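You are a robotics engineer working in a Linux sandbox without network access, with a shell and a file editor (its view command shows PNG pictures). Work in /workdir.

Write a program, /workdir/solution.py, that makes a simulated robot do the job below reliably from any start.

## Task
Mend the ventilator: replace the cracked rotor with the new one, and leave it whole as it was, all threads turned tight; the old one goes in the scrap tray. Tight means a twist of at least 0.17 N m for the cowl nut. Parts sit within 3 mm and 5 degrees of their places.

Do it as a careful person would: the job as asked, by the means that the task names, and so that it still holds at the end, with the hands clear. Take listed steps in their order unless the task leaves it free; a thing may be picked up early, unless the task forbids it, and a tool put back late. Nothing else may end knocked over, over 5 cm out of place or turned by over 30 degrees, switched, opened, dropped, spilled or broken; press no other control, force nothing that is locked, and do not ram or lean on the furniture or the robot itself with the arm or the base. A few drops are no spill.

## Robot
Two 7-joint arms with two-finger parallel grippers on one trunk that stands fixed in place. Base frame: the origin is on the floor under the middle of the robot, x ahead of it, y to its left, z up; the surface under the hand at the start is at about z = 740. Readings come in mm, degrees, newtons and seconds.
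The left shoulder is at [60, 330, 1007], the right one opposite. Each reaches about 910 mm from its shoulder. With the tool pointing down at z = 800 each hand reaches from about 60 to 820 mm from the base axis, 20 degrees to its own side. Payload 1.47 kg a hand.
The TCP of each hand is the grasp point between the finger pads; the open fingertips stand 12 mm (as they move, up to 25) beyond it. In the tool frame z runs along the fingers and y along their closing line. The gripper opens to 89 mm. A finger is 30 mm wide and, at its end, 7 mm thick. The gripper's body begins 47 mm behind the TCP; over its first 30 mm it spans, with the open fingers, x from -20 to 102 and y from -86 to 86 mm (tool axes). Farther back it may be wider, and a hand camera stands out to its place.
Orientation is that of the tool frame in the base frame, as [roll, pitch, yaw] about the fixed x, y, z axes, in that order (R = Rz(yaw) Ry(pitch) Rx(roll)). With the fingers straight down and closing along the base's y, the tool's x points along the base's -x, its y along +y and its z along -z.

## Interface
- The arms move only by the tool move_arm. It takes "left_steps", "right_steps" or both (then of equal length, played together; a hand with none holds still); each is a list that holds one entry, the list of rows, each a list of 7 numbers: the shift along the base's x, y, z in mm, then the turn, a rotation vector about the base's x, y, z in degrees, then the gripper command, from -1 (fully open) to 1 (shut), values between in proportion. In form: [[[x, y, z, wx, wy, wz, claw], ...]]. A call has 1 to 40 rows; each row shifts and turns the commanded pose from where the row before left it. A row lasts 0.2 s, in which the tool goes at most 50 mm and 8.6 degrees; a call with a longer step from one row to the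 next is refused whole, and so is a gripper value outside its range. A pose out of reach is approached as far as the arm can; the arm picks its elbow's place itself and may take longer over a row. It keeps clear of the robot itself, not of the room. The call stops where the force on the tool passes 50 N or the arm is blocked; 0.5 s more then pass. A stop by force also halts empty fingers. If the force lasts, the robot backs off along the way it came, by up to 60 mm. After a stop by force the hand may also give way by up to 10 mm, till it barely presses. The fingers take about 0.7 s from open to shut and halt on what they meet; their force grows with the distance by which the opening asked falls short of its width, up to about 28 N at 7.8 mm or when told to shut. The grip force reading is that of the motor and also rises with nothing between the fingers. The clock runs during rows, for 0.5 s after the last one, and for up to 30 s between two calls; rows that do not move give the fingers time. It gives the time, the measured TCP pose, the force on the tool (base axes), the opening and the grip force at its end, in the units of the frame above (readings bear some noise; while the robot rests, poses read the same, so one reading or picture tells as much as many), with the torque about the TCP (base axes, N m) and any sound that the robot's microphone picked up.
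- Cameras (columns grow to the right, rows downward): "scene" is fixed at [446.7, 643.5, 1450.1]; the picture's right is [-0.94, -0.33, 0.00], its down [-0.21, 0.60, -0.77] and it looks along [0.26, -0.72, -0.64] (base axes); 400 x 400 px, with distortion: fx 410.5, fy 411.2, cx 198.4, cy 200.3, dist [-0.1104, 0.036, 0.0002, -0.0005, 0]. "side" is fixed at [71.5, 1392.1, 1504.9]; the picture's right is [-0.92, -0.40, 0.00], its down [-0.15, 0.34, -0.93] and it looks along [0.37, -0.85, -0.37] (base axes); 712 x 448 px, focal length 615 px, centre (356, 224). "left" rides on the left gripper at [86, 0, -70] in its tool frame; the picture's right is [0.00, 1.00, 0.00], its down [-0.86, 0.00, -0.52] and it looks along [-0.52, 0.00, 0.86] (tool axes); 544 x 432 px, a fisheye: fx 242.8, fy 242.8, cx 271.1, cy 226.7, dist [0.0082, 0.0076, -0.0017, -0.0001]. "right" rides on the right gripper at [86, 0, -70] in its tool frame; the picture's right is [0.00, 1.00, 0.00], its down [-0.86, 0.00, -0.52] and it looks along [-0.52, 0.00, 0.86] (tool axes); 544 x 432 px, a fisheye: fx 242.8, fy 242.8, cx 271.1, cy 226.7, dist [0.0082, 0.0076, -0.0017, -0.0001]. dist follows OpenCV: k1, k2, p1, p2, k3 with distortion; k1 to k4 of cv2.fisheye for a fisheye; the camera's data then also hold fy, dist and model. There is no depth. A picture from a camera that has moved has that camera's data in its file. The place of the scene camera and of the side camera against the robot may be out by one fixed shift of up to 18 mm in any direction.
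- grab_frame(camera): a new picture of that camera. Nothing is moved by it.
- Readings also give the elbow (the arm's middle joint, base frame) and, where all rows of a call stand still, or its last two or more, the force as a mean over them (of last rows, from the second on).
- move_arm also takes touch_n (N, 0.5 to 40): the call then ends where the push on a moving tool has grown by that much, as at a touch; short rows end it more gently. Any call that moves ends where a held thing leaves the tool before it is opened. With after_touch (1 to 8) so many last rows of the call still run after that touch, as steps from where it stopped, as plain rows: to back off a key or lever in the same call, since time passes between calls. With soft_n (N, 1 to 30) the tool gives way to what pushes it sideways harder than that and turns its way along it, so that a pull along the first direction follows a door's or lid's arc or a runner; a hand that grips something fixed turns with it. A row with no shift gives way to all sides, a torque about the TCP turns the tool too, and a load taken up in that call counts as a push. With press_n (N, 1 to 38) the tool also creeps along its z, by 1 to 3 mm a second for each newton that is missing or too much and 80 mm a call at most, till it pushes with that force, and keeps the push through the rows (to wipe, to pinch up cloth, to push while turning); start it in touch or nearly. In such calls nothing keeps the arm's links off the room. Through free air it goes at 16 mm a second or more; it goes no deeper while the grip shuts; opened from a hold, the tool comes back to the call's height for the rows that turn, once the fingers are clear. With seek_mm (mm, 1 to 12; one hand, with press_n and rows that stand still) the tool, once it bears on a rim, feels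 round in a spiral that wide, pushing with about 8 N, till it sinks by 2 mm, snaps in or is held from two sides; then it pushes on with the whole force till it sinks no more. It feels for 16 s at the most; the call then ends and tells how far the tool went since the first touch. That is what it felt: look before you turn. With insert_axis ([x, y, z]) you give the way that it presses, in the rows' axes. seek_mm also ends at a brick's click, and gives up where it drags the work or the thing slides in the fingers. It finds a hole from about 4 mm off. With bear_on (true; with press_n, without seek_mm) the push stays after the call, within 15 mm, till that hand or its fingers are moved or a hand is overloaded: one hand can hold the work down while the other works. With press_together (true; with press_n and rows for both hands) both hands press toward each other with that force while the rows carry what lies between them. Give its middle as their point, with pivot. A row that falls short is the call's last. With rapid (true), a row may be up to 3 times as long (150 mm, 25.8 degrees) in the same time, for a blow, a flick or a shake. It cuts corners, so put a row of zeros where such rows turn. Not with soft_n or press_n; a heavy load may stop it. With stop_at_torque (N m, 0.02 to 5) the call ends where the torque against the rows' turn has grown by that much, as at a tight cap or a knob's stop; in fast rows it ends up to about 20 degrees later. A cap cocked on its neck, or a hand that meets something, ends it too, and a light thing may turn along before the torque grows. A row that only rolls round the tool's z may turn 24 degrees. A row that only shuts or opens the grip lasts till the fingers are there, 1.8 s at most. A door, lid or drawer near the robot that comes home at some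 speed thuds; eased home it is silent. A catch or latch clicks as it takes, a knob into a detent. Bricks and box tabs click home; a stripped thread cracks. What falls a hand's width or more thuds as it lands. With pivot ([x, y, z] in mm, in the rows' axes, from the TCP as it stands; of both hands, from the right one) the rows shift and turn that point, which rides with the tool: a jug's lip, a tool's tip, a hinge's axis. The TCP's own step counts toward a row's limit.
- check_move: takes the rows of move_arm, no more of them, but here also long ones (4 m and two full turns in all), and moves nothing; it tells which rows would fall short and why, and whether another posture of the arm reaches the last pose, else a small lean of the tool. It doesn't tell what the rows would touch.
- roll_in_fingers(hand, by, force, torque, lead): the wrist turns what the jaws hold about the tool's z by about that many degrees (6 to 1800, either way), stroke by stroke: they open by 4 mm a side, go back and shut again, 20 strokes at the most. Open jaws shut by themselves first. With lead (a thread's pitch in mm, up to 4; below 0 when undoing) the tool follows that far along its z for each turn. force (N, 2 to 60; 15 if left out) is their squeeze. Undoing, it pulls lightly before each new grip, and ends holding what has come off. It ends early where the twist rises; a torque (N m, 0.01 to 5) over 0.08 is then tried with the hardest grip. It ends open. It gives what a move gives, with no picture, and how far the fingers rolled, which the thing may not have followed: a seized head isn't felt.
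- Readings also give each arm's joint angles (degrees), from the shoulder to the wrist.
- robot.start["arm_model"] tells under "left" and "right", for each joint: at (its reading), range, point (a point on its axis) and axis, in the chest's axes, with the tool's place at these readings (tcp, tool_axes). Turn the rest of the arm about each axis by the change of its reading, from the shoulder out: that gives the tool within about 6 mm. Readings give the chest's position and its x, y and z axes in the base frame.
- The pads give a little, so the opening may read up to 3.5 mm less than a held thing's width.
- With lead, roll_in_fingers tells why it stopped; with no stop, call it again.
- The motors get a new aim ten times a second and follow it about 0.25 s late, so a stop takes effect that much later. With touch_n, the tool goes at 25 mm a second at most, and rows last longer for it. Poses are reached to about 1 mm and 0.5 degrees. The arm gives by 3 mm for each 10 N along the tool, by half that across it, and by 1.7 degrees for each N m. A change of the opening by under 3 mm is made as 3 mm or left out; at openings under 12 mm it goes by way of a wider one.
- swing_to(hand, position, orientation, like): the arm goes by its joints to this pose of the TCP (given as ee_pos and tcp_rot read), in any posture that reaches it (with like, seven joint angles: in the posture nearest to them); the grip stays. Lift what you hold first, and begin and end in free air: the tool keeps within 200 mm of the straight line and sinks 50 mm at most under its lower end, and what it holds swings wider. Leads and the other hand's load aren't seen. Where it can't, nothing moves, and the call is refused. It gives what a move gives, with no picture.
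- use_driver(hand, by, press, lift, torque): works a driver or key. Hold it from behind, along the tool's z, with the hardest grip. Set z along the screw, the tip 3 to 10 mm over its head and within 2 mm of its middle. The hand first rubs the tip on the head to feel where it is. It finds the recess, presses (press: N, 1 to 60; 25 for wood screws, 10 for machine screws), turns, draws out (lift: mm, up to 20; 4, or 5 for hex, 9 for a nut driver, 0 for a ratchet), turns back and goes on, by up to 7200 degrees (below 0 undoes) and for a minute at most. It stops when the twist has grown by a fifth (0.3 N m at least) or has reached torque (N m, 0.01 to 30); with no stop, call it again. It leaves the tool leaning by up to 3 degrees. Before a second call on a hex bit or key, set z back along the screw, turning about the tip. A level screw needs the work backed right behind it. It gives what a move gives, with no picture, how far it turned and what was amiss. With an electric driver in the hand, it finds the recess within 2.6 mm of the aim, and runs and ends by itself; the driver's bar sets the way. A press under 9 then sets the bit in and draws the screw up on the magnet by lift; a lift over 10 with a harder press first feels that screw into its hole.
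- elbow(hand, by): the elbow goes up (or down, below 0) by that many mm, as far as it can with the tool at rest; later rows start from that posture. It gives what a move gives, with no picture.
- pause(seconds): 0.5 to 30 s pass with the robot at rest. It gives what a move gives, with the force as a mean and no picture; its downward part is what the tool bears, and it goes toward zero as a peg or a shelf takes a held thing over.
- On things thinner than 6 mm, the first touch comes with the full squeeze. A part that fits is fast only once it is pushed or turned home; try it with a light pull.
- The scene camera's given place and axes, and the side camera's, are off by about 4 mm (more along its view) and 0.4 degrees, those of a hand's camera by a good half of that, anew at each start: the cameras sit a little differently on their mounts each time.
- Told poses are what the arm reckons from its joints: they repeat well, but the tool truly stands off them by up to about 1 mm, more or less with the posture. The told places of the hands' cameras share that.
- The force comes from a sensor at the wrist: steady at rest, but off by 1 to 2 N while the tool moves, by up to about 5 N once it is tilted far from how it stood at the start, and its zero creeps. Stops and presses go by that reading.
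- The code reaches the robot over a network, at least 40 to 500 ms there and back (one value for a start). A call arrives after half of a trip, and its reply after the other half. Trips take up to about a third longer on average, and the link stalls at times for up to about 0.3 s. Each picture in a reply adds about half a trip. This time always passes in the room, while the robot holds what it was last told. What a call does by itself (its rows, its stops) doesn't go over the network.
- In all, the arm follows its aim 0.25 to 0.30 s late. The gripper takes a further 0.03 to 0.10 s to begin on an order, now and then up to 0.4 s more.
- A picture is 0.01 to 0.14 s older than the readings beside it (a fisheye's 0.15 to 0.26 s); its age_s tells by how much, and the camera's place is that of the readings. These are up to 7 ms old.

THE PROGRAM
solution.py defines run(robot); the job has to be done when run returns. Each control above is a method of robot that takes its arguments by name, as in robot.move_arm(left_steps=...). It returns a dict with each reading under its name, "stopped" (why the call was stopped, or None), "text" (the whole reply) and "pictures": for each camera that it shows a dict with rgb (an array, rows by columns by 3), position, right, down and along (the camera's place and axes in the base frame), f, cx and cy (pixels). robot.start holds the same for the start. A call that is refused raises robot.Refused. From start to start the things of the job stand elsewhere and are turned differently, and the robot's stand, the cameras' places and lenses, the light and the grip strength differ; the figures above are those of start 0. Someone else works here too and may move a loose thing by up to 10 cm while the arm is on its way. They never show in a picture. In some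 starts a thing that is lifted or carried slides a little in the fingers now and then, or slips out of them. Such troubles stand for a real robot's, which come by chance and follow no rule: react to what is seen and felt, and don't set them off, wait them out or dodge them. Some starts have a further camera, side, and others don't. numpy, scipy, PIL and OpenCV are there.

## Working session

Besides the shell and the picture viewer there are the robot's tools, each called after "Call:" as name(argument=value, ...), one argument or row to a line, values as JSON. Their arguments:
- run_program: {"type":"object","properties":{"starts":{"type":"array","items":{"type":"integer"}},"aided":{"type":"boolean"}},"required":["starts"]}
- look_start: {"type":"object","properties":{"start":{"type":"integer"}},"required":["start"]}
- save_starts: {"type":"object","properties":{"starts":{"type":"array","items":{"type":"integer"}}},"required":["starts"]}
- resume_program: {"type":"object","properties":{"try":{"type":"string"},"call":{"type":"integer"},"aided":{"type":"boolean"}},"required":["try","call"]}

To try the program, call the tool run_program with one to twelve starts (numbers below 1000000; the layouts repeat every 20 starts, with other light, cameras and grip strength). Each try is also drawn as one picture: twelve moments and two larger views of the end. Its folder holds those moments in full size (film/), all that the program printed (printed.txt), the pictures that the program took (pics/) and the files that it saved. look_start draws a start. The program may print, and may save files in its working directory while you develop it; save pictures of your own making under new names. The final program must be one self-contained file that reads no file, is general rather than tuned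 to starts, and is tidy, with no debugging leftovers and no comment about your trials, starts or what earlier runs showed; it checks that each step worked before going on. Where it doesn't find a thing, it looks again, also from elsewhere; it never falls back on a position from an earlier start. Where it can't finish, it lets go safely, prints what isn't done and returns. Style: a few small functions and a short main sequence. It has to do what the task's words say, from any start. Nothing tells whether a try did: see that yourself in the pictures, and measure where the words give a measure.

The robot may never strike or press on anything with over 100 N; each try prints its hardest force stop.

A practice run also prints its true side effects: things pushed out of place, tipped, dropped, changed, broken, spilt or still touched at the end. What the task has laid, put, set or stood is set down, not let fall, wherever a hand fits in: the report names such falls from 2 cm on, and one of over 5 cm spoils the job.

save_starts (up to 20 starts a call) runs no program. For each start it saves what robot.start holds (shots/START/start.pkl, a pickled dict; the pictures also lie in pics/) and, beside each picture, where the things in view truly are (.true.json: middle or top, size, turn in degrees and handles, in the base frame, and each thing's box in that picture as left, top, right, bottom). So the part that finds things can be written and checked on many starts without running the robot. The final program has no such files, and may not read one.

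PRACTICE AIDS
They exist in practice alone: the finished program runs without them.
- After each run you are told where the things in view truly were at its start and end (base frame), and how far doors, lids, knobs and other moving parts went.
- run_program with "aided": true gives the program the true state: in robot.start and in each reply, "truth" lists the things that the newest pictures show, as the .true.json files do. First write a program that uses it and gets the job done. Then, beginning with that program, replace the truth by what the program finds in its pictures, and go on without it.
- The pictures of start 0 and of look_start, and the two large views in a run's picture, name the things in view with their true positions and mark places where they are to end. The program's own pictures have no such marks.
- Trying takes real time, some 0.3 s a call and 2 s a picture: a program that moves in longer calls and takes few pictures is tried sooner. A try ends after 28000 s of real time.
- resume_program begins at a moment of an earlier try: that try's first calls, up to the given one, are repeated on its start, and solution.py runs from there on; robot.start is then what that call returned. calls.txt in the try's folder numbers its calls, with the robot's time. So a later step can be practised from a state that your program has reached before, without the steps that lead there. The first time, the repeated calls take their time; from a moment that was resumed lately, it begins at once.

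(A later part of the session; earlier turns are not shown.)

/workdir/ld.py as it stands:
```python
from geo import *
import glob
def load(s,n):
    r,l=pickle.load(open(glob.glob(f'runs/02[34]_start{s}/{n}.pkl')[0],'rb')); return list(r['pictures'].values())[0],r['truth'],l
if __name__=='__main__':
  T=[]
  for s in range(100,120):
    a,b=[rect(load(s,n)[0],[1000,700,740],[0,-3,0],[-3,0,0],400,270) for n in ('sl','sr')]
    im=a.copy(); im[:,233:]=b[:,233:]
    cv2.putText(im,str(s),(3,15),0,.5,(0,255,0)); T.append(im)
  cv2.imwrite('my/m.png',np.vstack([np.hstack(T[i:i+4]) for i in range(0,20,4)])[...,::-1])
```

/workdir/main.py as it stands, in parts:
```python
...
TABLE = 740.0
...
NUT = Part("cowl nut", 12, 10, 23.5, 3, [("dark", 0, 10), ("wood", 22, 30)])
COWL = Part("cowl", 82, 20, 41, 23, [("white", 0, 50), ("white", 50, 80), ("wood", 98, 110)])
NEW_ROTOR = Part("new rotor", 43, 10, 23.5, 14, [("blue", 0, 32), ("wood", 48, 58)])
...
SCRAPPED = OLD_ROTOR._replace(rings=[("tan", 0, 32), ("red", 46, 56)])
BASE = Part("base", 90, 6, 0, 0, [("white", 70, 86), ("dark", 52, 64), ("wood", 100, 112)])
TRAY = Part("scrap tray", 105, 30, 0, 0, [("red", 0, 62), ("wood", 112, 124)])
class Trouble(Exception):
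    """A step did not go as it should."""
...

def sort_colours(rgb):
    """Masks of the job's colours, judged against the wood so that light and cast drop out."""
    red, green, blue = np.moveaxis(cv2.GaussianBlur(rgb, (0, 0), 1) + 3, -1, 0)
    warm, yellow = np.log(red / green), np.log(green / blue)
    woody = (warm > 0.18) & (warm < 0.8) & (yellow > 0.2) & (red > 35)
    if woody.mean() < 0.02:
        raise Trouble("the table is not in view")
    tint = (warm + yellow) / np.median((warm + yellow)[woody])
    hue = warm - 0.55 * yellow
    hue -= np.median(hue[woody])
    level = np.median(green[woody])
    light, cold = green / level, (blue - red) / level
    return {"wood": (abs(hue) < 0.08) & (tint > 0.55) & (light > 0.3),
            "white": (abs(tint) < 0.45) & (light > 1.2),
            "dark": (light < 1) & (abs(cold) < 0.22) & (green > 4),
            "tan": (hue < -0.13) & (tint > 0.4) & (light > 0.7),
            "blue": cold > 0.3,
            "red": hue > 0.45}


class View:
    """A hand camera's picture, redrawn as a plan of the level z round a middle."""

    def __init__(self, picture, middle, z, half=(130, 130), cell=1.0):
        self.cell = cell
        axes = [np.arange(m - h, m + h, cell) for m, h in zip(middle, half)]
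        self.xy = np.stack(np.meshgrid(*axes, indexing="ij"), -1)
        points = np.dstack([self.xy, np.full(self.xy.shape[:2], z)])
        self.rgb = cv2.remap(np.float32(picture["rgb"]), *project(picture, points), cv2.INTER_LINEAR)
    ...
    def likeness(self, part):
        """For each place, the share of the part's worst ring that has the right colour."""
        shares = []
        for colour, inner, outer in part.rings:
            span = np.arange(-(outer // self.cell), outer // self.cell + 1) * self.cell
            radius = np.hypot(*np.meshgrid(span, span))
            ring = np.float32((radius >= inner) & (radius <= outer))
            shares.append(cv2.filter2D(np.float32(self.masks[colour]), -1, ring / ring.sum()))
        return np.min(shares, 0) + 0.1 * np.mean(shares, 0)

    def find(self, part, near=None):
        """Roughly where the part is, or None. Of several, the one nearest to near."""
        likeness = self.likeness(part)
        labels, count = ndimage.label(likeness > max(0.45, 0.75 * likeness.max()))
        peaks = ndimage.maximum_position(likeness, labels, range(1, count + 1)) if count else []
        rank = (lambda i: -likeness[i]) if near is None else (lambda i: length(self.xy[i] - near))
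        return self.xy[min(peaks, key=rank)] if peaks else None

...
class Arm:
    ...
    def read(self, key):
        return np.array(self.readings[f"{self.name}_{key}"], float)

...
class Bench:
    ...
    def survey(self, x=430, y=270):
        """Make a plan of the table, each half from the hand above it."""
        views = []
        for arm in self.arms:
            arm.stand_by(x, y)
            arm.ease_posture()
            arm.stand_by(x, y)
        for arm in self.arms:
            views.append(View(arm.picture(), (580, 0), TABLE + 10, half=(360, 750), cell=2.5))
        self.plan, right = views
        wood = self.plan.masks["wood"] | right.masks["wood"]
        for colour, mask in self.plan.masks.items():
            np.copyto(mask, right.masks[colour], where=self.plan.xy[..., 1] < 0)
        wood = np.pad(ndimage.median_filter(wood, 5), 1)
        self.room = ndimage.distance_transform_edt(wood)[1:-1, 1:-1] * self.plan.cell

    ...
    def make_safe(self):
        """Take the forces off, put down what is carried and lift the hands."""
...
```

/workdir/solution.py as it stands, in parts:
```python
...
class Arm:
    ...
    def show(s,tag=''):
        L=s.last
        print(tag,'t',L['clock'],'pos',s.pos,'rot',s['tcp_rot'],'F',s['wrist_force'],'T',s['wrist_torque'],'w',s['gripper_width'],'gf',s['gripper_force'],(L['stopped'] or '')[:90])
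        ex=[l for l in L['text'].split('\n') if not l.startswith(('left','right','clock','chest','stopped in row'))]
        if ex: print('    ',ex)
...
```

View /workdir/my/m.png

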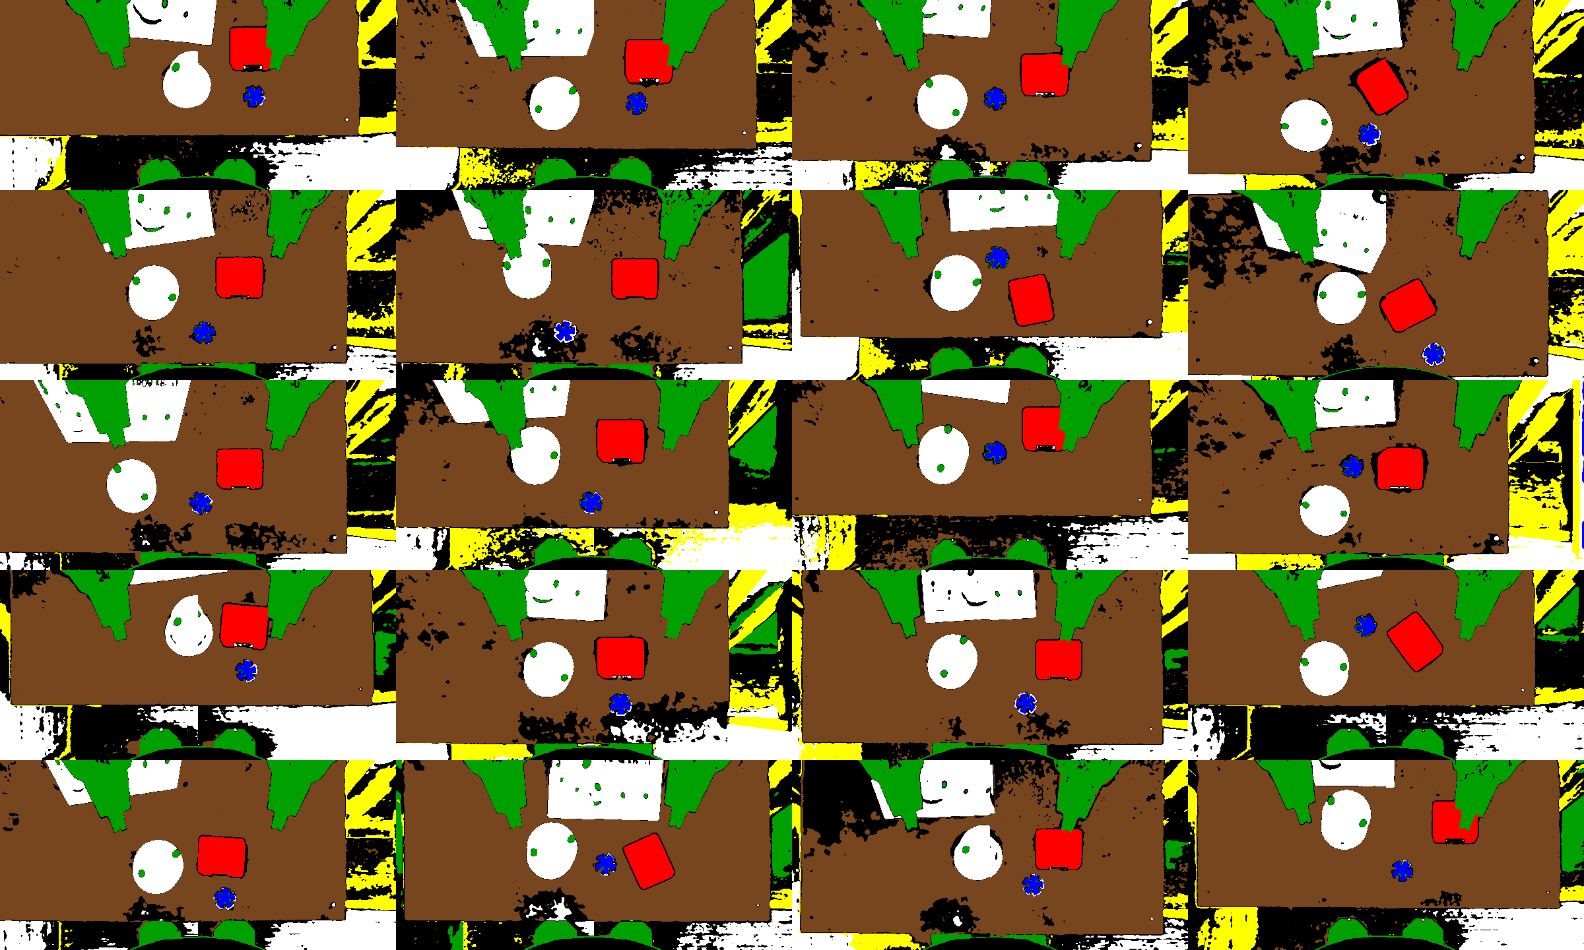

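```bash
cd /workdir && python3 - <<'EOF'
import re
s=open('main.py').read()
a=s.index('def sort_colours'); b=s.index('class View')
s=s[:a]+'''def sort_colours(rgb):
    """Masks of the job's colours, judged against the wood so that light and cast drop out."""
    red, green, blue = np.moveaxis(cv2.GaussianBlur(rgb, (0, 0), 1) + 3, -1, 0)
    warm, yellow = np.log(red / green), np.log(green / blue)
    woody = (warm > 0.18) & (warm < 0.8) & (yellow > 0.2) & (red > 35)
    if woody.mean() < 0.02:
        raise Trouble("the table is not in view")
    level = np.median(green[woody])
    light, cold = green / level, (blue - red) / level
    hue = warm - 0.55 * yellow
    hue -= np.median(hue[woody])
    tint = (warm + yellow) / np.median((warm + yellow)[woody])
    pale = (abs(tint) < 0.35) & (light > 1.5)
    cast = np.median(tint[pale]) if pale.mean() > 0.01 else 0
    tint = (tint - cast) / (1 - cast)
    masks = {"white": (abs(tint) < 0.3) & (light > 1.1),
             "dark": (light < 1) & (abs(cold) < 0.22) & (green > 4),
             "tan": (hue < -0.14) & (tint > 0.4) & (light > 0.7),
             "blue": cold > 0.3,
             "red": hue > 0.45}
    masks["wood"] = ~np.any(list(masks.values()), 0) & (tint > 0.3) & (light > 0.2)
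    masks["table"] = masks["wood"] & (hue > -0.05)
    return masks


'''+s[b:]
s=s.replace('''            shares.append(cv2.filter2D(np.float32(self.masks[colour]), -1, ring / ring.sum()))
        return np.min(shares, 0) + 0.1 * np.mean(shares, 0)''','''            shares.append(cv2.filter2D(np.float32(self.masks[colour]), -1, ring / ring.sum(),
                                       borderType=cv2.BORDER_CONSTANT))
        return ndimage.gaussian_filter(np.prod(shares, 0), 1)''')
s=s.replace('max(0.45, 0.75 * likeness.max())','max(0.3, 0.7 * likeness.max())')
s=s.replace('("wood", 98, 110)','("wood", 104, 116)').replace('("wood", 100, 112)','("wood", 104, 116)')
s=s.replace('(580, 0), TABLE + 10, half=(360, 750)','(540, 0), TABLE + 10, half=(320, 750)')
s=s.replace('''        wood = np.pad(ndimage.median_filter(wood, 5), 1)
''','''        table = largest_hull(self.plan.masks["table"])
        for mask in (wood, *self.plan.masks.values()):
            mask &= table
        wood = np.pad(ndimage.median_filter(wood, 5), 1)
''')
s=s.replace('class View:','''def largest_hull(mask):
    """The convex hull of the largest solid patch of a mask."""
    solid = np.uint8(ndimage.binary_opening(mask, iterations=5))
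    outlines = cv2.findContours(solid, cv2.RETR_EXTERNAL, cv2.CHAIN_APPROX_SIMPLE)[0]
    if not outlines:
        raise Trouble("the table is not in view")
    return cv2.fillConvexPoly(0 * solid, cv2.convexHull(max(outlines, key=cv2.contourArea)), 1) > 0


class View:''')
open('main.py','w').write(s)
EOF
cat > dev/tail.py <<'EOF'

# ================= development only
import pickle as _pk, traceback as _tb
np.set_printoptions(suppress=True,precision=2,linewidth=250)
_log=open('log.txt','w'); _S={'truth':{},'n':0,'clock':0}
def _p(*a): print(_S['n'],'%.0f'%_S['clock'],*a,file=_log,flush=True)
def _tr(r): return '; '.join(f"{t['name'].replace('vent ','').replace('cowl n','n')} {[int(x) for x in t.get('centre',[])]} y{t['yaw']:.0f}"+(f" t{t['tilt']}" if t.get('tilt') else '') for t in r.get('truth',[]) if t['name'] not in ('scrap','vent leaflet'))
class _Robot:
    def __init__(s,r): s.r=r; s.start=r.start; s.Refused=r.Refused; s.calls=[]
    def __getattr__(s,k):
        def f(**kw):
            _S['n']+=1
            r=getattr(s.r,k)(**kw); _S['clock']=r.get('clock',_S['clock']); _S['last']=r
            s.calls.append((_S['n'],k,kw,{a:b for a,b in r.items() if a!='pictures'}))
            if k=='grab_frame': _pk.dump(r,open('g%04d.pkl'%_S['n'],'wb')); _pk.dump(s.calls,open('calls.pkl','wb'))
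            ex=[l for l in r['text'].split('\n') if 'heard' in l or 'reach' in l]
            if ex or (r['stopped'] and 'asked' not in r['stopped']): _p('   !!',ex,r['stopped'] or '',_tr(r) if r['stopped'] else '')
            return r
        return f
def _wrap(owner,name,show):
    g=globals() if owner is None else None
    f=g[name] if g else getattr(owner,name)
    def w(*a,**k):
        out=f(*a,**k); show(out,*a,**k); return out
    if g: g[name]=w
    else: setattr(owner,name,w)
_wrap(Arm,'lower',lambda o,s,z,**k:_p('  lower',s.name,s.place))
_wrap(Arm,'is_fast',lambda o,s:_p('  fast',o,'%.1f'%s.push,s.place))
_wrap(Arm,'take',lambda o,s,p,f:_p('  take',p.name,f,s.point))
_wrap(Arm,'roll',lambda o,s,a,*r,**k:s.opening==0 and s.read('gripper_width')>5 and _p('  roll %.0f'%a,o,'yaw %.0f push %.1f twist %.2f'%(s.yaw,s.push,s.twist),s.place))
_wrap(Bench,'locate',lambda o,s,a,p,*r,**k:_p('  locate',p.name,o[0],'%.2f'%o[1].likeness(p).max()))
_wrap(Bench,'search',lambda o,s,p,*r,**k:_p('  search',p.name,o,'%.2f'%s.plan.likeness(p).max()))
_wrap(Bench,'look_at_vent',lambda o,s,**k:_p('  vent',s.vent,'%.1f'%s.stud_line,_tr(_S['last'])))
_wrap(Bench,'free_spot',lambda o,s,p,*r,**k:_p('  spot',p.name,o))
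_wrap(Bench,'hold_down',lambda o,s,*r,**k:_p('  hold %.0f'%s.approach,s.helper.place,s.helper.read('wrist_force'),s.helper.read('joint angles').round()))
def attempt(robot, bench, title, step, *arguments):
    for _ in range(4):
        try:
            _p('==',title)
            bench.make_safe()
            bench.survey()
            step(bench, *arguments)
            return True
        except (Trouble, robot.Refused) as trouble:
            print(_S['n'],f"{title}: {str(trouble)[:80]}"); _p('TROUBLE',trouble,[f'{f.name}:{f.lineno}' for f in _tb.extract_tb(trouble.__traceback__) if f.name!='w'],_tr(_S['last']))
    return False
_run=run
def run(robot):
    r=_Robot(robot)
    try: _run(r)
    finally: _pk.dump(r.calls,open('calls.pkl','wb'))
EOF
cat main.py dev/tail.py > solution.py; python3 -c "import solution" ; python3 pv.py | sed 's/  */ /g' | cut -c1-70 | head -20
```

```text
100 cowl 0.87 [ 7. -3.] new ro 0.81 [-4. 0.] scrap 0.75 [ 8. 25.] cowl
101 cowl 0.94 [10. -4.] new ro 0.81 [-0. -3.] scrap 0.82 [12. -5.] cow
102 cowl 0.92 [10. -6.] new ro 0.85 [ 2. -2.] scrap 0.91 [8. 2.] cowl 
103 cowl 0.95 [5. 2.] new ro 0.83 [-4. 0.] scrap 1.00 [6. 4.] cowl n 0
104 cowl 0.92 [11. -6.] new ro 0.81 [ 4. -2.] scrap 1.00 [15. 0.] cowl
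105 cowl 0.71 [ 6. -2.] new ro 0.79 [-2. 4.] scrap 1.00 [10. 2.] cowl 
106 cowl 0.86 [12. -8.] new ro 0.85 [ 4. -4.] scrap 1.00 [12. 4.] cowl
107 cowl 0.94 [7. 0.] new ro 0.81 [ 0. -0.] scrap 1.00 [7. 2.] cowl n 
108 cowl 0.94 [14. -4.] new ro 0.80 [ 4. -4.] scrap 1.00 [10. 0.] cowl
109 cowl 0.71 [13. -4.] new ro 0.84 [-2. 0.] scrap 1.00 [15. 5.] cowl 
110 cowl 0.73 [18. -5.] new ro 0.83 [-5. -5.] scrap 0.75 [ 5. 22.] cow
111 cowl 0.95 [ 3. -4.] new ro 0.84 [-6. 2.] scrap 1.00 [8. 5.] cowl n
112 cowl 0.81 [8. 1.] new ro 0.79 [-2. -2.] scrap 0.82 [13. 2.] cowl n
113 cowl 0.92 [10. -4.] new ro 0.86 [ 2. -2.] scrap 1.00 [10. 8.] cowl
114 cowl 0.91 [14. -4.] new ro 0.76 [-4. 0.] scrap 0.93 [2. 2.] cowl n
115 cowl 0.93 [ 7. -4.] new ro 0.85 [-12. -4.] scrap 1.00 [10. 4.] cow
116 cowl 0.93 [ 9. -3.] new ro 0.79 [ 1. -0.] scrap 1.00 [15. 2.] cowl
117 cowl 0.87 [14. -2.] new ro 0.81 [ 1. -4.] scrap 1.00 [ 9. -4.] cow
118 cowl 0.90 [ 7. -0.] new ro 0.76 [-3. 0.] scrap 0.93 [ 8. -2.] cowl
119 cowl 0.70 [14. 2.] new ro 0.80 [-2. -6.] scrap 0.73 [-5. 20.] cowl
```

Call:
run_program(
  starts=[120,121,125,132],
  aided=true,
)

```text
start 120: the program ran to its end; ended at 621 s after 350 calls; force stops 0; side effects: none; picture: runs/025_start120/film.png
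truly, at the start (base frame, mm): vent base middle [623.0, 43.0, 771.0], turned -109.0 degrees; fly screen middle [623.0, 43.0, 768.0], turned -109.0 degrees; vent cowl middle [623.0, 43.0, 795.0], turned -109.0 degrees; rotor middle [576.0, -215.0, 751.0], turned 24.0 degrees; cowl nut middle [644.0, 104.0, 803.0], turned -109.0 degrees; cowl nut middle [602.0, -18.0, 803.0], turned -109.0 degrees; scrap top [745.0, -210.0, 744.0], turned -90.0 degrees; scrap tray middle [745.0, -210.0, 757.0], turned -90.0 degrees
truly, at the end (base frame, mm): vent base middle [615.0, 47.0, 771.0], turned -68.0 degrees; fly screen middle [614.0, 46.0, 768.0], turned -68.0 degrees; vent cowl middle [638.0, 250.0, 759.0], turned -67.0 degrees; rotor middle [576.0, -215.0, 751.0], turned 24.0 degrees; cowl nut middle [493.0, 131.0, 747.0], turned 172.0 degrees; cowl nut middle [539.0, 182.0, 747.0], turned 170.0 degrees; cracked rotor middle [497.0, 309.0, 751.0], turned -68.0 degrees; scrap top [745.0, -210.0, 744.0], turned -90.0 degrees
242 pull the cracked rotor: stopped in row 4 (right hand): the held thing left the tool; the commanded pose 
285 put the cracked rotor in the scrap tray: the fingers missed the cracked rotor
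305 put the cracked rotor in the scrap tray: the fingers missed the cracked rotor
326 put the cracked rotor in the scrap tray: the fingers missed the cracked rotor
346 put the cracked rotor in the scrap tray: the fingers missed the cracked rotor
Not done: put the cracked rotor in the scrap tray; fit the new rotor; fit the cowl; fit the first nut; fit the second nut; check that the first nut is still tight; put the ventilator back as it stood

start 121: the program ran to its end; ended at 998 s after 531 calls; force stops 0; side effects: none; picture: runs/025_start121/film.png
truly, at the start (base frame, mm): vent base middle [538.0, 156.0, 771.0], turned -62.0 degrees; fly screen middle [538.0, 156.0, 768.0], turned -62.0 degrees; vent cowl middle [538.0, 156.0, 795.0], turned -62.0 degrees; rotor middle [548.0, -162.0, 751.0], turned -36.0 degrees; cowl nut middle [508.0, 212.0, 803.0], turned -62.0 degrees; cowl nut middle [569.0, 100.0, 803.0], turned -62.0 degrees; scrap top [695.0, -210.0, 744.0], turned -90.0 degrees
truly, at the end (base frame, mm): vent base middle [541.0, 158.0, 771.0], turned -57.0 degrees; fly screen middle [541.0, 157.0, 768.0], turned -56.0 degrees; vent cowl middle [541.0, 159.0, 795.0], turned -57.0 degrees; rotor middle [540.0, 158.0, 777.0], turned -9.0 degrees; cowl nut middle [489.0, 276.0, 747.0], turned -177.0 degrees; cowl nut middle [504.0, 306.0, 747.0], turned -177.0 degrees; cracked rotor middle [695.0, -208.0, 755.0], turned -57.0 degrees; scrap top [695.0, -210.0, 744.0], turned -90.0 degrees; scrap tray middle [695.0, -210.0, 757.0], turned -90.0 degrees
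245 pull the cracked rotor: stopped in row 3 (right hand): the held thing left the tool; the commanded pose 
290 put the cracked rotor in the scrap tray: the cracked rotor is not where it was
423 fit the first nut: the fingers missed the cowl nut
456 fit the first nut: the fingers met something over the cowl nut
487 fit the first nut: the fingers met something over the cowl nut
518 fit the first nut: the fingers met something over the cowl nut
Not done: fit the first nut; fit the second nut; check that the first nut is still tight; put the ventilator back as it stood

start 125: the program ran to its end; ended at 725 s after 392 calls; force stops 1, the hardest at 66 N; side effects: none; picture: runs/025_start125/film.png
truly, at the start (base frame, mm): vent base middle [622.0, 249.0, 771.0], turned -86.0 degrees; fly screen middle [622.0, 249.0, 768.0], turned -86.0 degrees; vent cowl middle [622.0, 249.0, 795.0], turned -86.0 degrees; rotor middle [402.0, 104.0, 751.0], turned 132.0 degrees; cowl nut middle [617.0, 313.0, 803.0], turned -86.0 degrees; cowl nut middle [626.0, 186.0, 803.0], turned -86.0 degrees; scrap top [595.0, -160.0, 744.0], turned -90.0 degrees; scrap tray middle [595.0, -160.0, 757.0], turned -90.0 degrees; vent leaflet middle [845.0, 254.0, 873.0], turned -94.0 degrees
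truly, at the end (base frame, mm): vent base middle [623.0, 245.0, 771.0], turned -48.0 degrees; fly screen middle [623.0, 243.0, 768.0], turned -46.0 degrees; vent cowl middle [569.0, 440.0, 759.0], turned -48.0 degrees; rotor middle [402.0, 104.0, 751.0], turned 132.0 degrees; cowl nut middle [466.0, 248.0, 747.0], turned -170.0 degrees; cowl nut middle [474.0, 315.0, 747.0], turned -170.0 degrees; cracked rotor middle [389.0, 216.0, 751.0], turned -48.0 degrees; scrap top [595.0, -160.0, 744.0], turned -90.0 degrees; scrap tray middle [595.0, -160.0, 757.0], turned -90.0 degrees
252 pull the cracked rotor: stopped in row 3 (right hand): the held thing left the tool; the commanded pose 
299 pull the cracked rotor: stopped in row 8 (right hand): the force on the tool passed its limit at 66 N (t
341 put the cracked rotor in the scrap tray: the fingers missed the cracked rotor
357 put the cracked rotor in the scrap tray: the fingers missed the cracked rotor
373 put the cracked rotor in the scrap tray: the fingers missed the cracked rotor
389 put the cracked rotor in the scrap tray: the fingers missed the cracked rotor
Not done: put the cracked rotor in the scrap tray; fit the new rotor; fit the cowl; fit the first nut; fit the second nut; check that the first nut is still tight; put the ventilator back as it stood

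start 132: the program ran to its end; ended at 543 s after 273 calls; force stops 1, the hardest at 69 N; side effects: none; picture: runs/025_start132/film.png
truly, at the start (base frame, mm): vent base middle [707.0, 34.0, 771.0], turned -78.0 degrees; fly screen middle [707.0, 34.0, 768.0], turned -78.0 degrees; vent cowl middle [707.0, 34.0, 795.0], turned -78.0 degrees; rotor middle [559.0, -185.0, 751.0], turned 135.0 degrees; cowl nut middle [693.0, 97.0, 803.0], turned -78.0 degrees; cowl nut middle [720.0, -28.0, 803.0], turned -78.0 degrees; scrap top [712.0, -179.0, 744.0], turned -94.0 degrees; scrap tray middle [712.0, -179.0, 757.0], turned -94.0 degrees
truly, at the end (base frame, mm): vent base middle [629.0, 71.0, 771.0], turned -66.0 degrees; fly screen middle [628.0, 70.0, 768.0], turned -65.0 degrees; vent cowl middle [630.0, 273.0, 759.0], turned -66.0 degrees; rotor middle [559.0, -185.0, 751.0], turned 135.0 degrees; cowl nut middle [491.0, 130.0, 747.0], turned 174.0 degrees; cowl nut middle [532.0, 180.0, 747.0], turned 170.0 degrees; cracked rotor middle [497.0, 345.0, 751.0], turned -67.0 degrees; scrap top [712.0, -179.0, 744.0], turned -94.0 degrees; scrap tray middle [712.0, -179.0, 757.0], turned -94.0 degrees
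243 pull the cracked rotor: stopped in row 4 (left hand): the arm was blocked (arm near the other arm); the 
244 pull the cracked rotor: stopped in row 2 (left hand): the arm was blocked (arm near the other arm); the 
245 pull the cracked rotor: stopped in row 2 (left hand): the arm was blocked (arm near the other arm); the 
246 pull the cracked rotor: stopped in row 2 (left hand): the arm was blocked (arm near the other arm); the 
Not done: pull the cracked rotor; put the cracked rotor in the scrap tray; fit the new rotor; fit the cowl; fit the first nut; fit the second nut; check that the first nut is still tight; put the ventilator back as it stood
247 clear the hands: stopped in row 2 (left hand): the arm was blocked (arm near the other arm); the 
248 clear the hands: stopped in row 2 (left hand): the arm was blocked (arm near the other arm); the 
253 clear the hands: stopped in row 10 (left hand): the force on the tool passed its limit at 69 N (t
```

```bash
cd /workdir; cat > lg.sh <<'EOF'
#!/bin/bash
# lg.sh run from to width
awk -v a=${2:-0} -v b=${3:-99999} '$1>=a && $1<=b' runs/$1/log.txt | sed -e 's/  */ /g' -e 's/\[ /[/g' -e 's/ \]/]/g' -e 's/\(\.[0-9]\)[0-9]\([] ]\)/\1\2/g;' -e 's/fly screen [^;]*;//' -e 's/scrap tray [^;]*;\?//' | cut -c1-${4:-150}
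EOF
chmod +x lg.sh; sed -i 's/ -e .s\/\\(\\.\[0-9\]\\)\[0-9\]\\(\[\] \]\\)\/\\1\\2\/g;.//' lg.sh; ./lg.sh 025_start121 0 457 170
```

```text
0 0 == line up the ventilator
7 10 search cowl [557.5 145.] 0.75
7 10 search cowl [557.5 145.] 0.75
11 16 locate cowl [540.98 156.34] 0.85
11 16 vent [540.98 156.34] 118.7 base [538, 156, 771] y-62;  cowl [538, 156, 795] y-62; rotor [548, -162, 751] y-36; nut [508, 212, 803] y-62; nut [569, 100, 803] y-62; 
19 30 take cowl [541.31 156.67 776.] [-0.36 -0.04 48.6]
24 36 locate cowl [544.51 156.44] 0.86
24 36 vent [544.51 156.44] 122.9 base [542, 156, 771] y-57;  cowl [542, 156, 795] y-57; rotor [548, -162, 751] y-36; nut [507, 210, 803] y-57; nut [577, 103, 803] y-57; 
24 36 == take off the first nut
27 39 search cowl [560. 147.5] 0.74
29 44 locate cowl [541.66 156.49] 0.87
29 44 vent [541.66 156.49] 122.9 base [542, 156, 771] y-57;  cowl [542, 156, 795] y-57; rotor [548, -162, 751] y-36; nut [507, 210, 803] y-57; nut [577, 103, 803] y-57; 
29 44 spot cowl nut [437.5 265.]
36 59 lower right [469.66 108.96 744.96]
38 63 hold 33 [469.67 108.96 744.85] [-3.5 -3.3 15.6] [-86. -53. 133. 132. -7. -38. 140.]
40 64 locate cowl [541.55 156.56] 0.83
40 64 vent [541.55 156.56] 122.9 base [542, 156, 771] y-57;  cowl [542, 156, 795] y-57; rotor [548, -162, 751] y-36; nut [507, 210, 803] y-57; nut [577, 103, 803] y-57; 
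46 76 roll 300 False yaw 315 push -3.0 twist 0.02 [506.9 210.24 799.8]
51 88 roll 300 False yaw 315 push -3.7 twist 0.03 [506.64 210.42 801.2]
56 99 roll 300 False yaw 315 push -3.9 twist -0.03 [506.83 210.17 803.2]
61 111 roll 300 False yaw 314 push -4.7 twist -0.02 [507.29 210.19 802.4]
66 123 roll 300 False yaw 315 push -2.9 twist 0.01 [506.4 210.48 804.4]
72 135 roll 300 False yaw 315 push -3.6 twist 0.02 [507.28 210.26 804.2]
77 147 roll 300 False yaw 315 push -3.0 twist -0.02 [506.54 210.86 805.]
82 158 roll 300 False yaw 315 push 0.1 twist 0.00 [506.68 210. 806.5]
83 160 fast False -0.2 [507.18 210.6 808.6]
83 160 take cowl nut [507.18 210.6 805.6] [-0.01 0.01 27.5]
89 170 lower left [438.15 264.87 738.8]
94 178 == take off the second nut
109 213 search cowl [560. 150.] 0.79
111 217 locate cowl [540.98 158.19] 0.91
111 217 vent [540.98 158.19] 124.2 base [542, 158, 771] y-56;  cowl [542, 158, 795] y-56; rotor [548, -162, 751] y-36; nut [439, 265, 747] y-178; nut [577, 105, 803] y-56
111 217 spot cowl nut [497.5 305.]
118 233 lower right [469.2 111.25 744.76]
120 236 hold 33 [469.24 111.26 744.57] [-3.4 -4. 15.5] [-96. -47. 147. 132. 6. -38. 120.]
122 238 locate cowl [541.17 157.82] 0.86
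122 238 vent [541.17 157.82] 124.3 base [542, 158, 771] y-56;  cowl [542, 158, 795] y-56; rotor [548, -162, 751] y-36; nut [439, 265, 747] y-178; nut [577, 105, 803] y-56
128 252 roll 300 False yaw 307 push -3.1 twist 0.00 [577.02 105.21 799.7]
132 262 roll 300 False yaw 306 push -1.8 twist 0.03 [577.31 104.85 802.7]
137 273 roll 300 False yaw 307 push -2.5 twist 0.03 [576.91 105. 802.]
142 285 roll 300 False yaw 307 push -2.9 twist 0.03 [577.49 105.26 803.3]
147 296 roll 300 False yaw 306 push -2.7 twist 0.02 [577.5 105.11 802.9]
151 307 roll 300 False yaw 307 push -3.4 twist 0.02 [577.29 105.15 805.8]
156 318 roll 300 False yaw 307 push -2.5 twist -0.02 [577.18 105.69 805.6]
161 329 roll 300 False yaw 306 push -0.1 twist -0.01 [577.27 104.73 806.4]
162 331 fast False -0.1 [578.24 104.51 808.5]
162 331 take cowl nut [578.24 104.51 805.5] [-0.01 0.01 27.5]
168 342 lower left [497.84 305.76 739.]
173 349 == take off the cowl
187 381 search cowl [560. 152.5] 0.81
189 385 locate cowl [540.87 159.54] 0.93
189 385 vent [540.87 159.54] 123.9 base [542, 159, 771] y-56;  cowl [541, 160, 795] y-56; rotor [548, -162, 751] y-36; nut [439, 265, 747] y-178; nut [498, 306, 747] y-17
189 385 spot cowl [580. 395.]
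200 401 take cowl [540.34 159.38 776.] [-0.33 0.08 47.7]
206 413 lower left [579.91 395.39 740.5]
208 416 == pull the cracked rotor
212 421 search base [552.5 155.] 0.51
214 426 locate base [540.47 159.61] 0.86
214 426 vent [540.47 159.61] 123.9 base [541, 159, 771] y-56;  cowl [581, 396, 759] y-56; rotor [548, -162, 751] y-36; nut [439, 265, 747] y-178; nut [498, 306, 747] y-17
214 426 search 
214 426 spot cracked rotor [617.5 -22.5]
222 444 lower right [525.68 150.02 790.75]
224 448 hold 33 [525.86 150.31 789.85] [-2.2 -2.7 15.1] [-83. -69. 120. 118. -9. -41. -113.]
241 473 !! ['heard: pop'] 
241 473 take cracked rotor [544.93 158.02 776.] [-0.2 -0.05 38.5]
245 480 !! [] stopped in row 3 (right hand): the held thing left the tool; the commanded pose is now the measured one base [542, 157, 771] y-57;  cowl [581, 396, 759] y-5
245 480 TROUBLE stopped in row 3 (right hand): the held thing left the tool; the commanded pose is now the measured one ['attempt:881', 'pull_old_rotor:719', 'release_hol
245 480 == pull the cracked rotor
248 485 spot cracked rotor [450. 477.5]
253 494 lower left [450.29 477.58 742.3]
263 515 search base [552.5 152.5] 0.50
265 519 locate base [541.87 157.48] 0.80
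265 519 vent [541.87 157.48] 123.5 base [542, 157, 771] y-57;  cowl [581, 396, 759] y-56; rotor [548, -162, 751] y-36; nut [439, 265, 747] y-178; nut [498, 306, 747] y-17
265 519 == put the cracked rotor in the scrap tray
268 523 search cracked rotor [450. 472.5] 0.75
268 523 search 
269 527 !! ['left hand out of reach, approached as far as the arm can: row 10 (row 10: the arm is stretched; short by 10.0 mm and 1.0 degrees)'] 
270 527 locate 
272 532 locate cracked rotor [449.09 477.08] 0.74
280 546 take cracked rotor [448.71 476.89 740.] [0.34 -0.05 38.]
282 552 !! ['left hand out of reach, approached as far as the arm can: row 21 (row 21: the arm is stretched; short by 24.0 mm and 0.0 degrees)'] 
283 554 !! ['left hand out of reach, approached as far as the arm can: row 1 (row 1: the arm is stretched; short by 19.0 mm and 0.0 degrees)'] 
286 566 lower left [651.56 -76.19 740.3]
289 570 !! ['left hand out of reach, approached as far as the arm can: row 1 (row 1: the arm is stretched; short by 10.0 mm and 6.0 degrees)'] 
290 570 TROUBLE the cracked rotor is not where it was ['attempt:881', 'scrap_old_rotor:742', 'locate:452'] base [542, 157, 771] y-57;  cowl [581, 396, 759] y-56; rotor [5
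290 570 == put the cracked rotor in the scrap tray
291 572 !! ['left hand out of reach, approached as far as the arm can: row 2 (row 2: the arm is stretched; short by 17.0 mm and 0.0 degrees)'] 
297 582 search cracked rotor [645. -77.5] 0.67
297 582 search 
301 588 locate 
303 590 locate cracked rotor [650.89 -74.91] 0.73
310 603 take cracked rotor [651.04 -75.59 740.] [-0.29 -0.09 37.9]
315 612 lower right [695.82 -208.48 744.]
319 617 locate cracked rotor [694.85 -207.33] 0.63
319 617 == fit the new rotor
322 621 search new rotor [545. -167.5] 0.80
322 621 spot new rotor [460. -100.]
324 625 locate new rotor [547.32 -161.65] 0.73
331 637 take new rotor [546.95 -161.31 740.] [-0.25 0.05 38.8]
336 646 lower right [460.16 -99.7 739.9]
340 654 search base [552.5 152.5] 0.51
342 657 locate base [541.75 157.59] 0.82
342 657 vent [541.75 157.59] 123.5 base [542, 157, 771] y-57;  cowl [581, 396, 759] y-56; rotor [459, -99, 751] y-36; nut [439, 265, 747] y-178; nut [498, 306, 747] y-177
344 660 locate new rotor [459.57 -99.51] 0.75
352 674 take new rotor [459.45 -99.35 740.] [0.19 -0.02 38.5]
362 691 lower left [541.49 156.87 766.8]
368 701 !! ['heard: snap'] 
372 708 == fit the cowl
378 717 search base [552.5 152.5] 0.51
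380 721 locate base [540.43 158.46] 0.83
380 721 vent [540.43 158.46] 123.4 base [541, 158, 771] y-57;  cowl [581, 396, 759] y-56; rotor [540, 158, 777] y-8; nut [439, 265, 747] y-178; nut [498, 306, 747] y-177;
380 721 search cowl [587.5 400.] 1.00
382 724 locate cowl [580.16 395.72] 0.92
390 738 take cowl [580.17 395.77 740.] [0.29 0.04 48.]
398 754 lower left [540.58 158.45 776.]
399 755 == fit the first nut
404 762 search cowl [560. 150.] 0.80
406 766 locate cowl [540.35 159.3] 0.94
406 766 vent [540.35 159.3] 123.1 base [541, 158, 771] y-57;  cowl [541, 159, 795] y-57; rotor [540, 159, 777] y-9; nut [439, 265, 747] y-178; nut [498, 306, 747] y-177; 
406 766 search cowl nut [440. 265.] 0.85
413 782 lower right [468.31 112.86 744.81]
415 786 hold 33 [468.35 112.81 744.7] [-3.8 -3.4 15.7] [-88. -52. 136. 132. -5. -37. 136.]
417 787 locate cowl [540.39 159.04] 0.89
417 787 vent [540.39 159.04] 123.0 base [541, 158, 771] y-57;  cowl [541, 159, 795] y-57; rotor [540, 159, 777] y-9; nut [439, 265, 747] y-178; nut [498, 306, 747] y-177;
419 790 locate cowl nut [438.68 264.92] 0.99
423 798 TROUBLE the fingers missed the cowl nut ['attempt:881', 'fit_nut:786', 'pick_up:726', 'grasp:546', 'shut_on:357'] base [541, 158, 771] y-57;  cowl [541, 159, 795]
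423 798 == fit the first nut
438 825 search cowl [560. 150.] 0.80
440 829 locate cowl [540.43 159.32] 0.91
440 829 vent [540.43 159.32] 123.2 base [541, 158, 771] y-57;  cowl [541, 159, 795] y-57; rotor [540, 159, 777] y-9; nut [489, 276, 747] y-177; nut [498, 306, 747] y-177;
440 829 search cowl nut [490. 275.] 0.81
447 845 lower right [468.96 112.86 744.76]
449 848 hold 33 [468.79 112.81 744.63] [-3.4 -3.7 15.4] [-95. -47. 147. 132. 6. -37. 120.]
451 850 locate cowl [540.17 159.31] 0.88
451 850 vent [540.17 159.31] 122.9 base [541, 158, 771] y-57;  cowl [541, 159, 795] y-57; rotor [540, 159, 777] y-9; nut [489, 276, 747] y-177; nut [498, 306, 747] y-177;
453 852 locate cowl nut [488.69 276.] 0.89
456 858 TROUBLE the fingers met something over the cowl nut ['attempt:881', 'fit_nut:786', 'pick_up:726', 'grasp:545', 'reach_round:539'] base [541, 158, 771] y-57;  cowl
456 858 == fit the first nut
```

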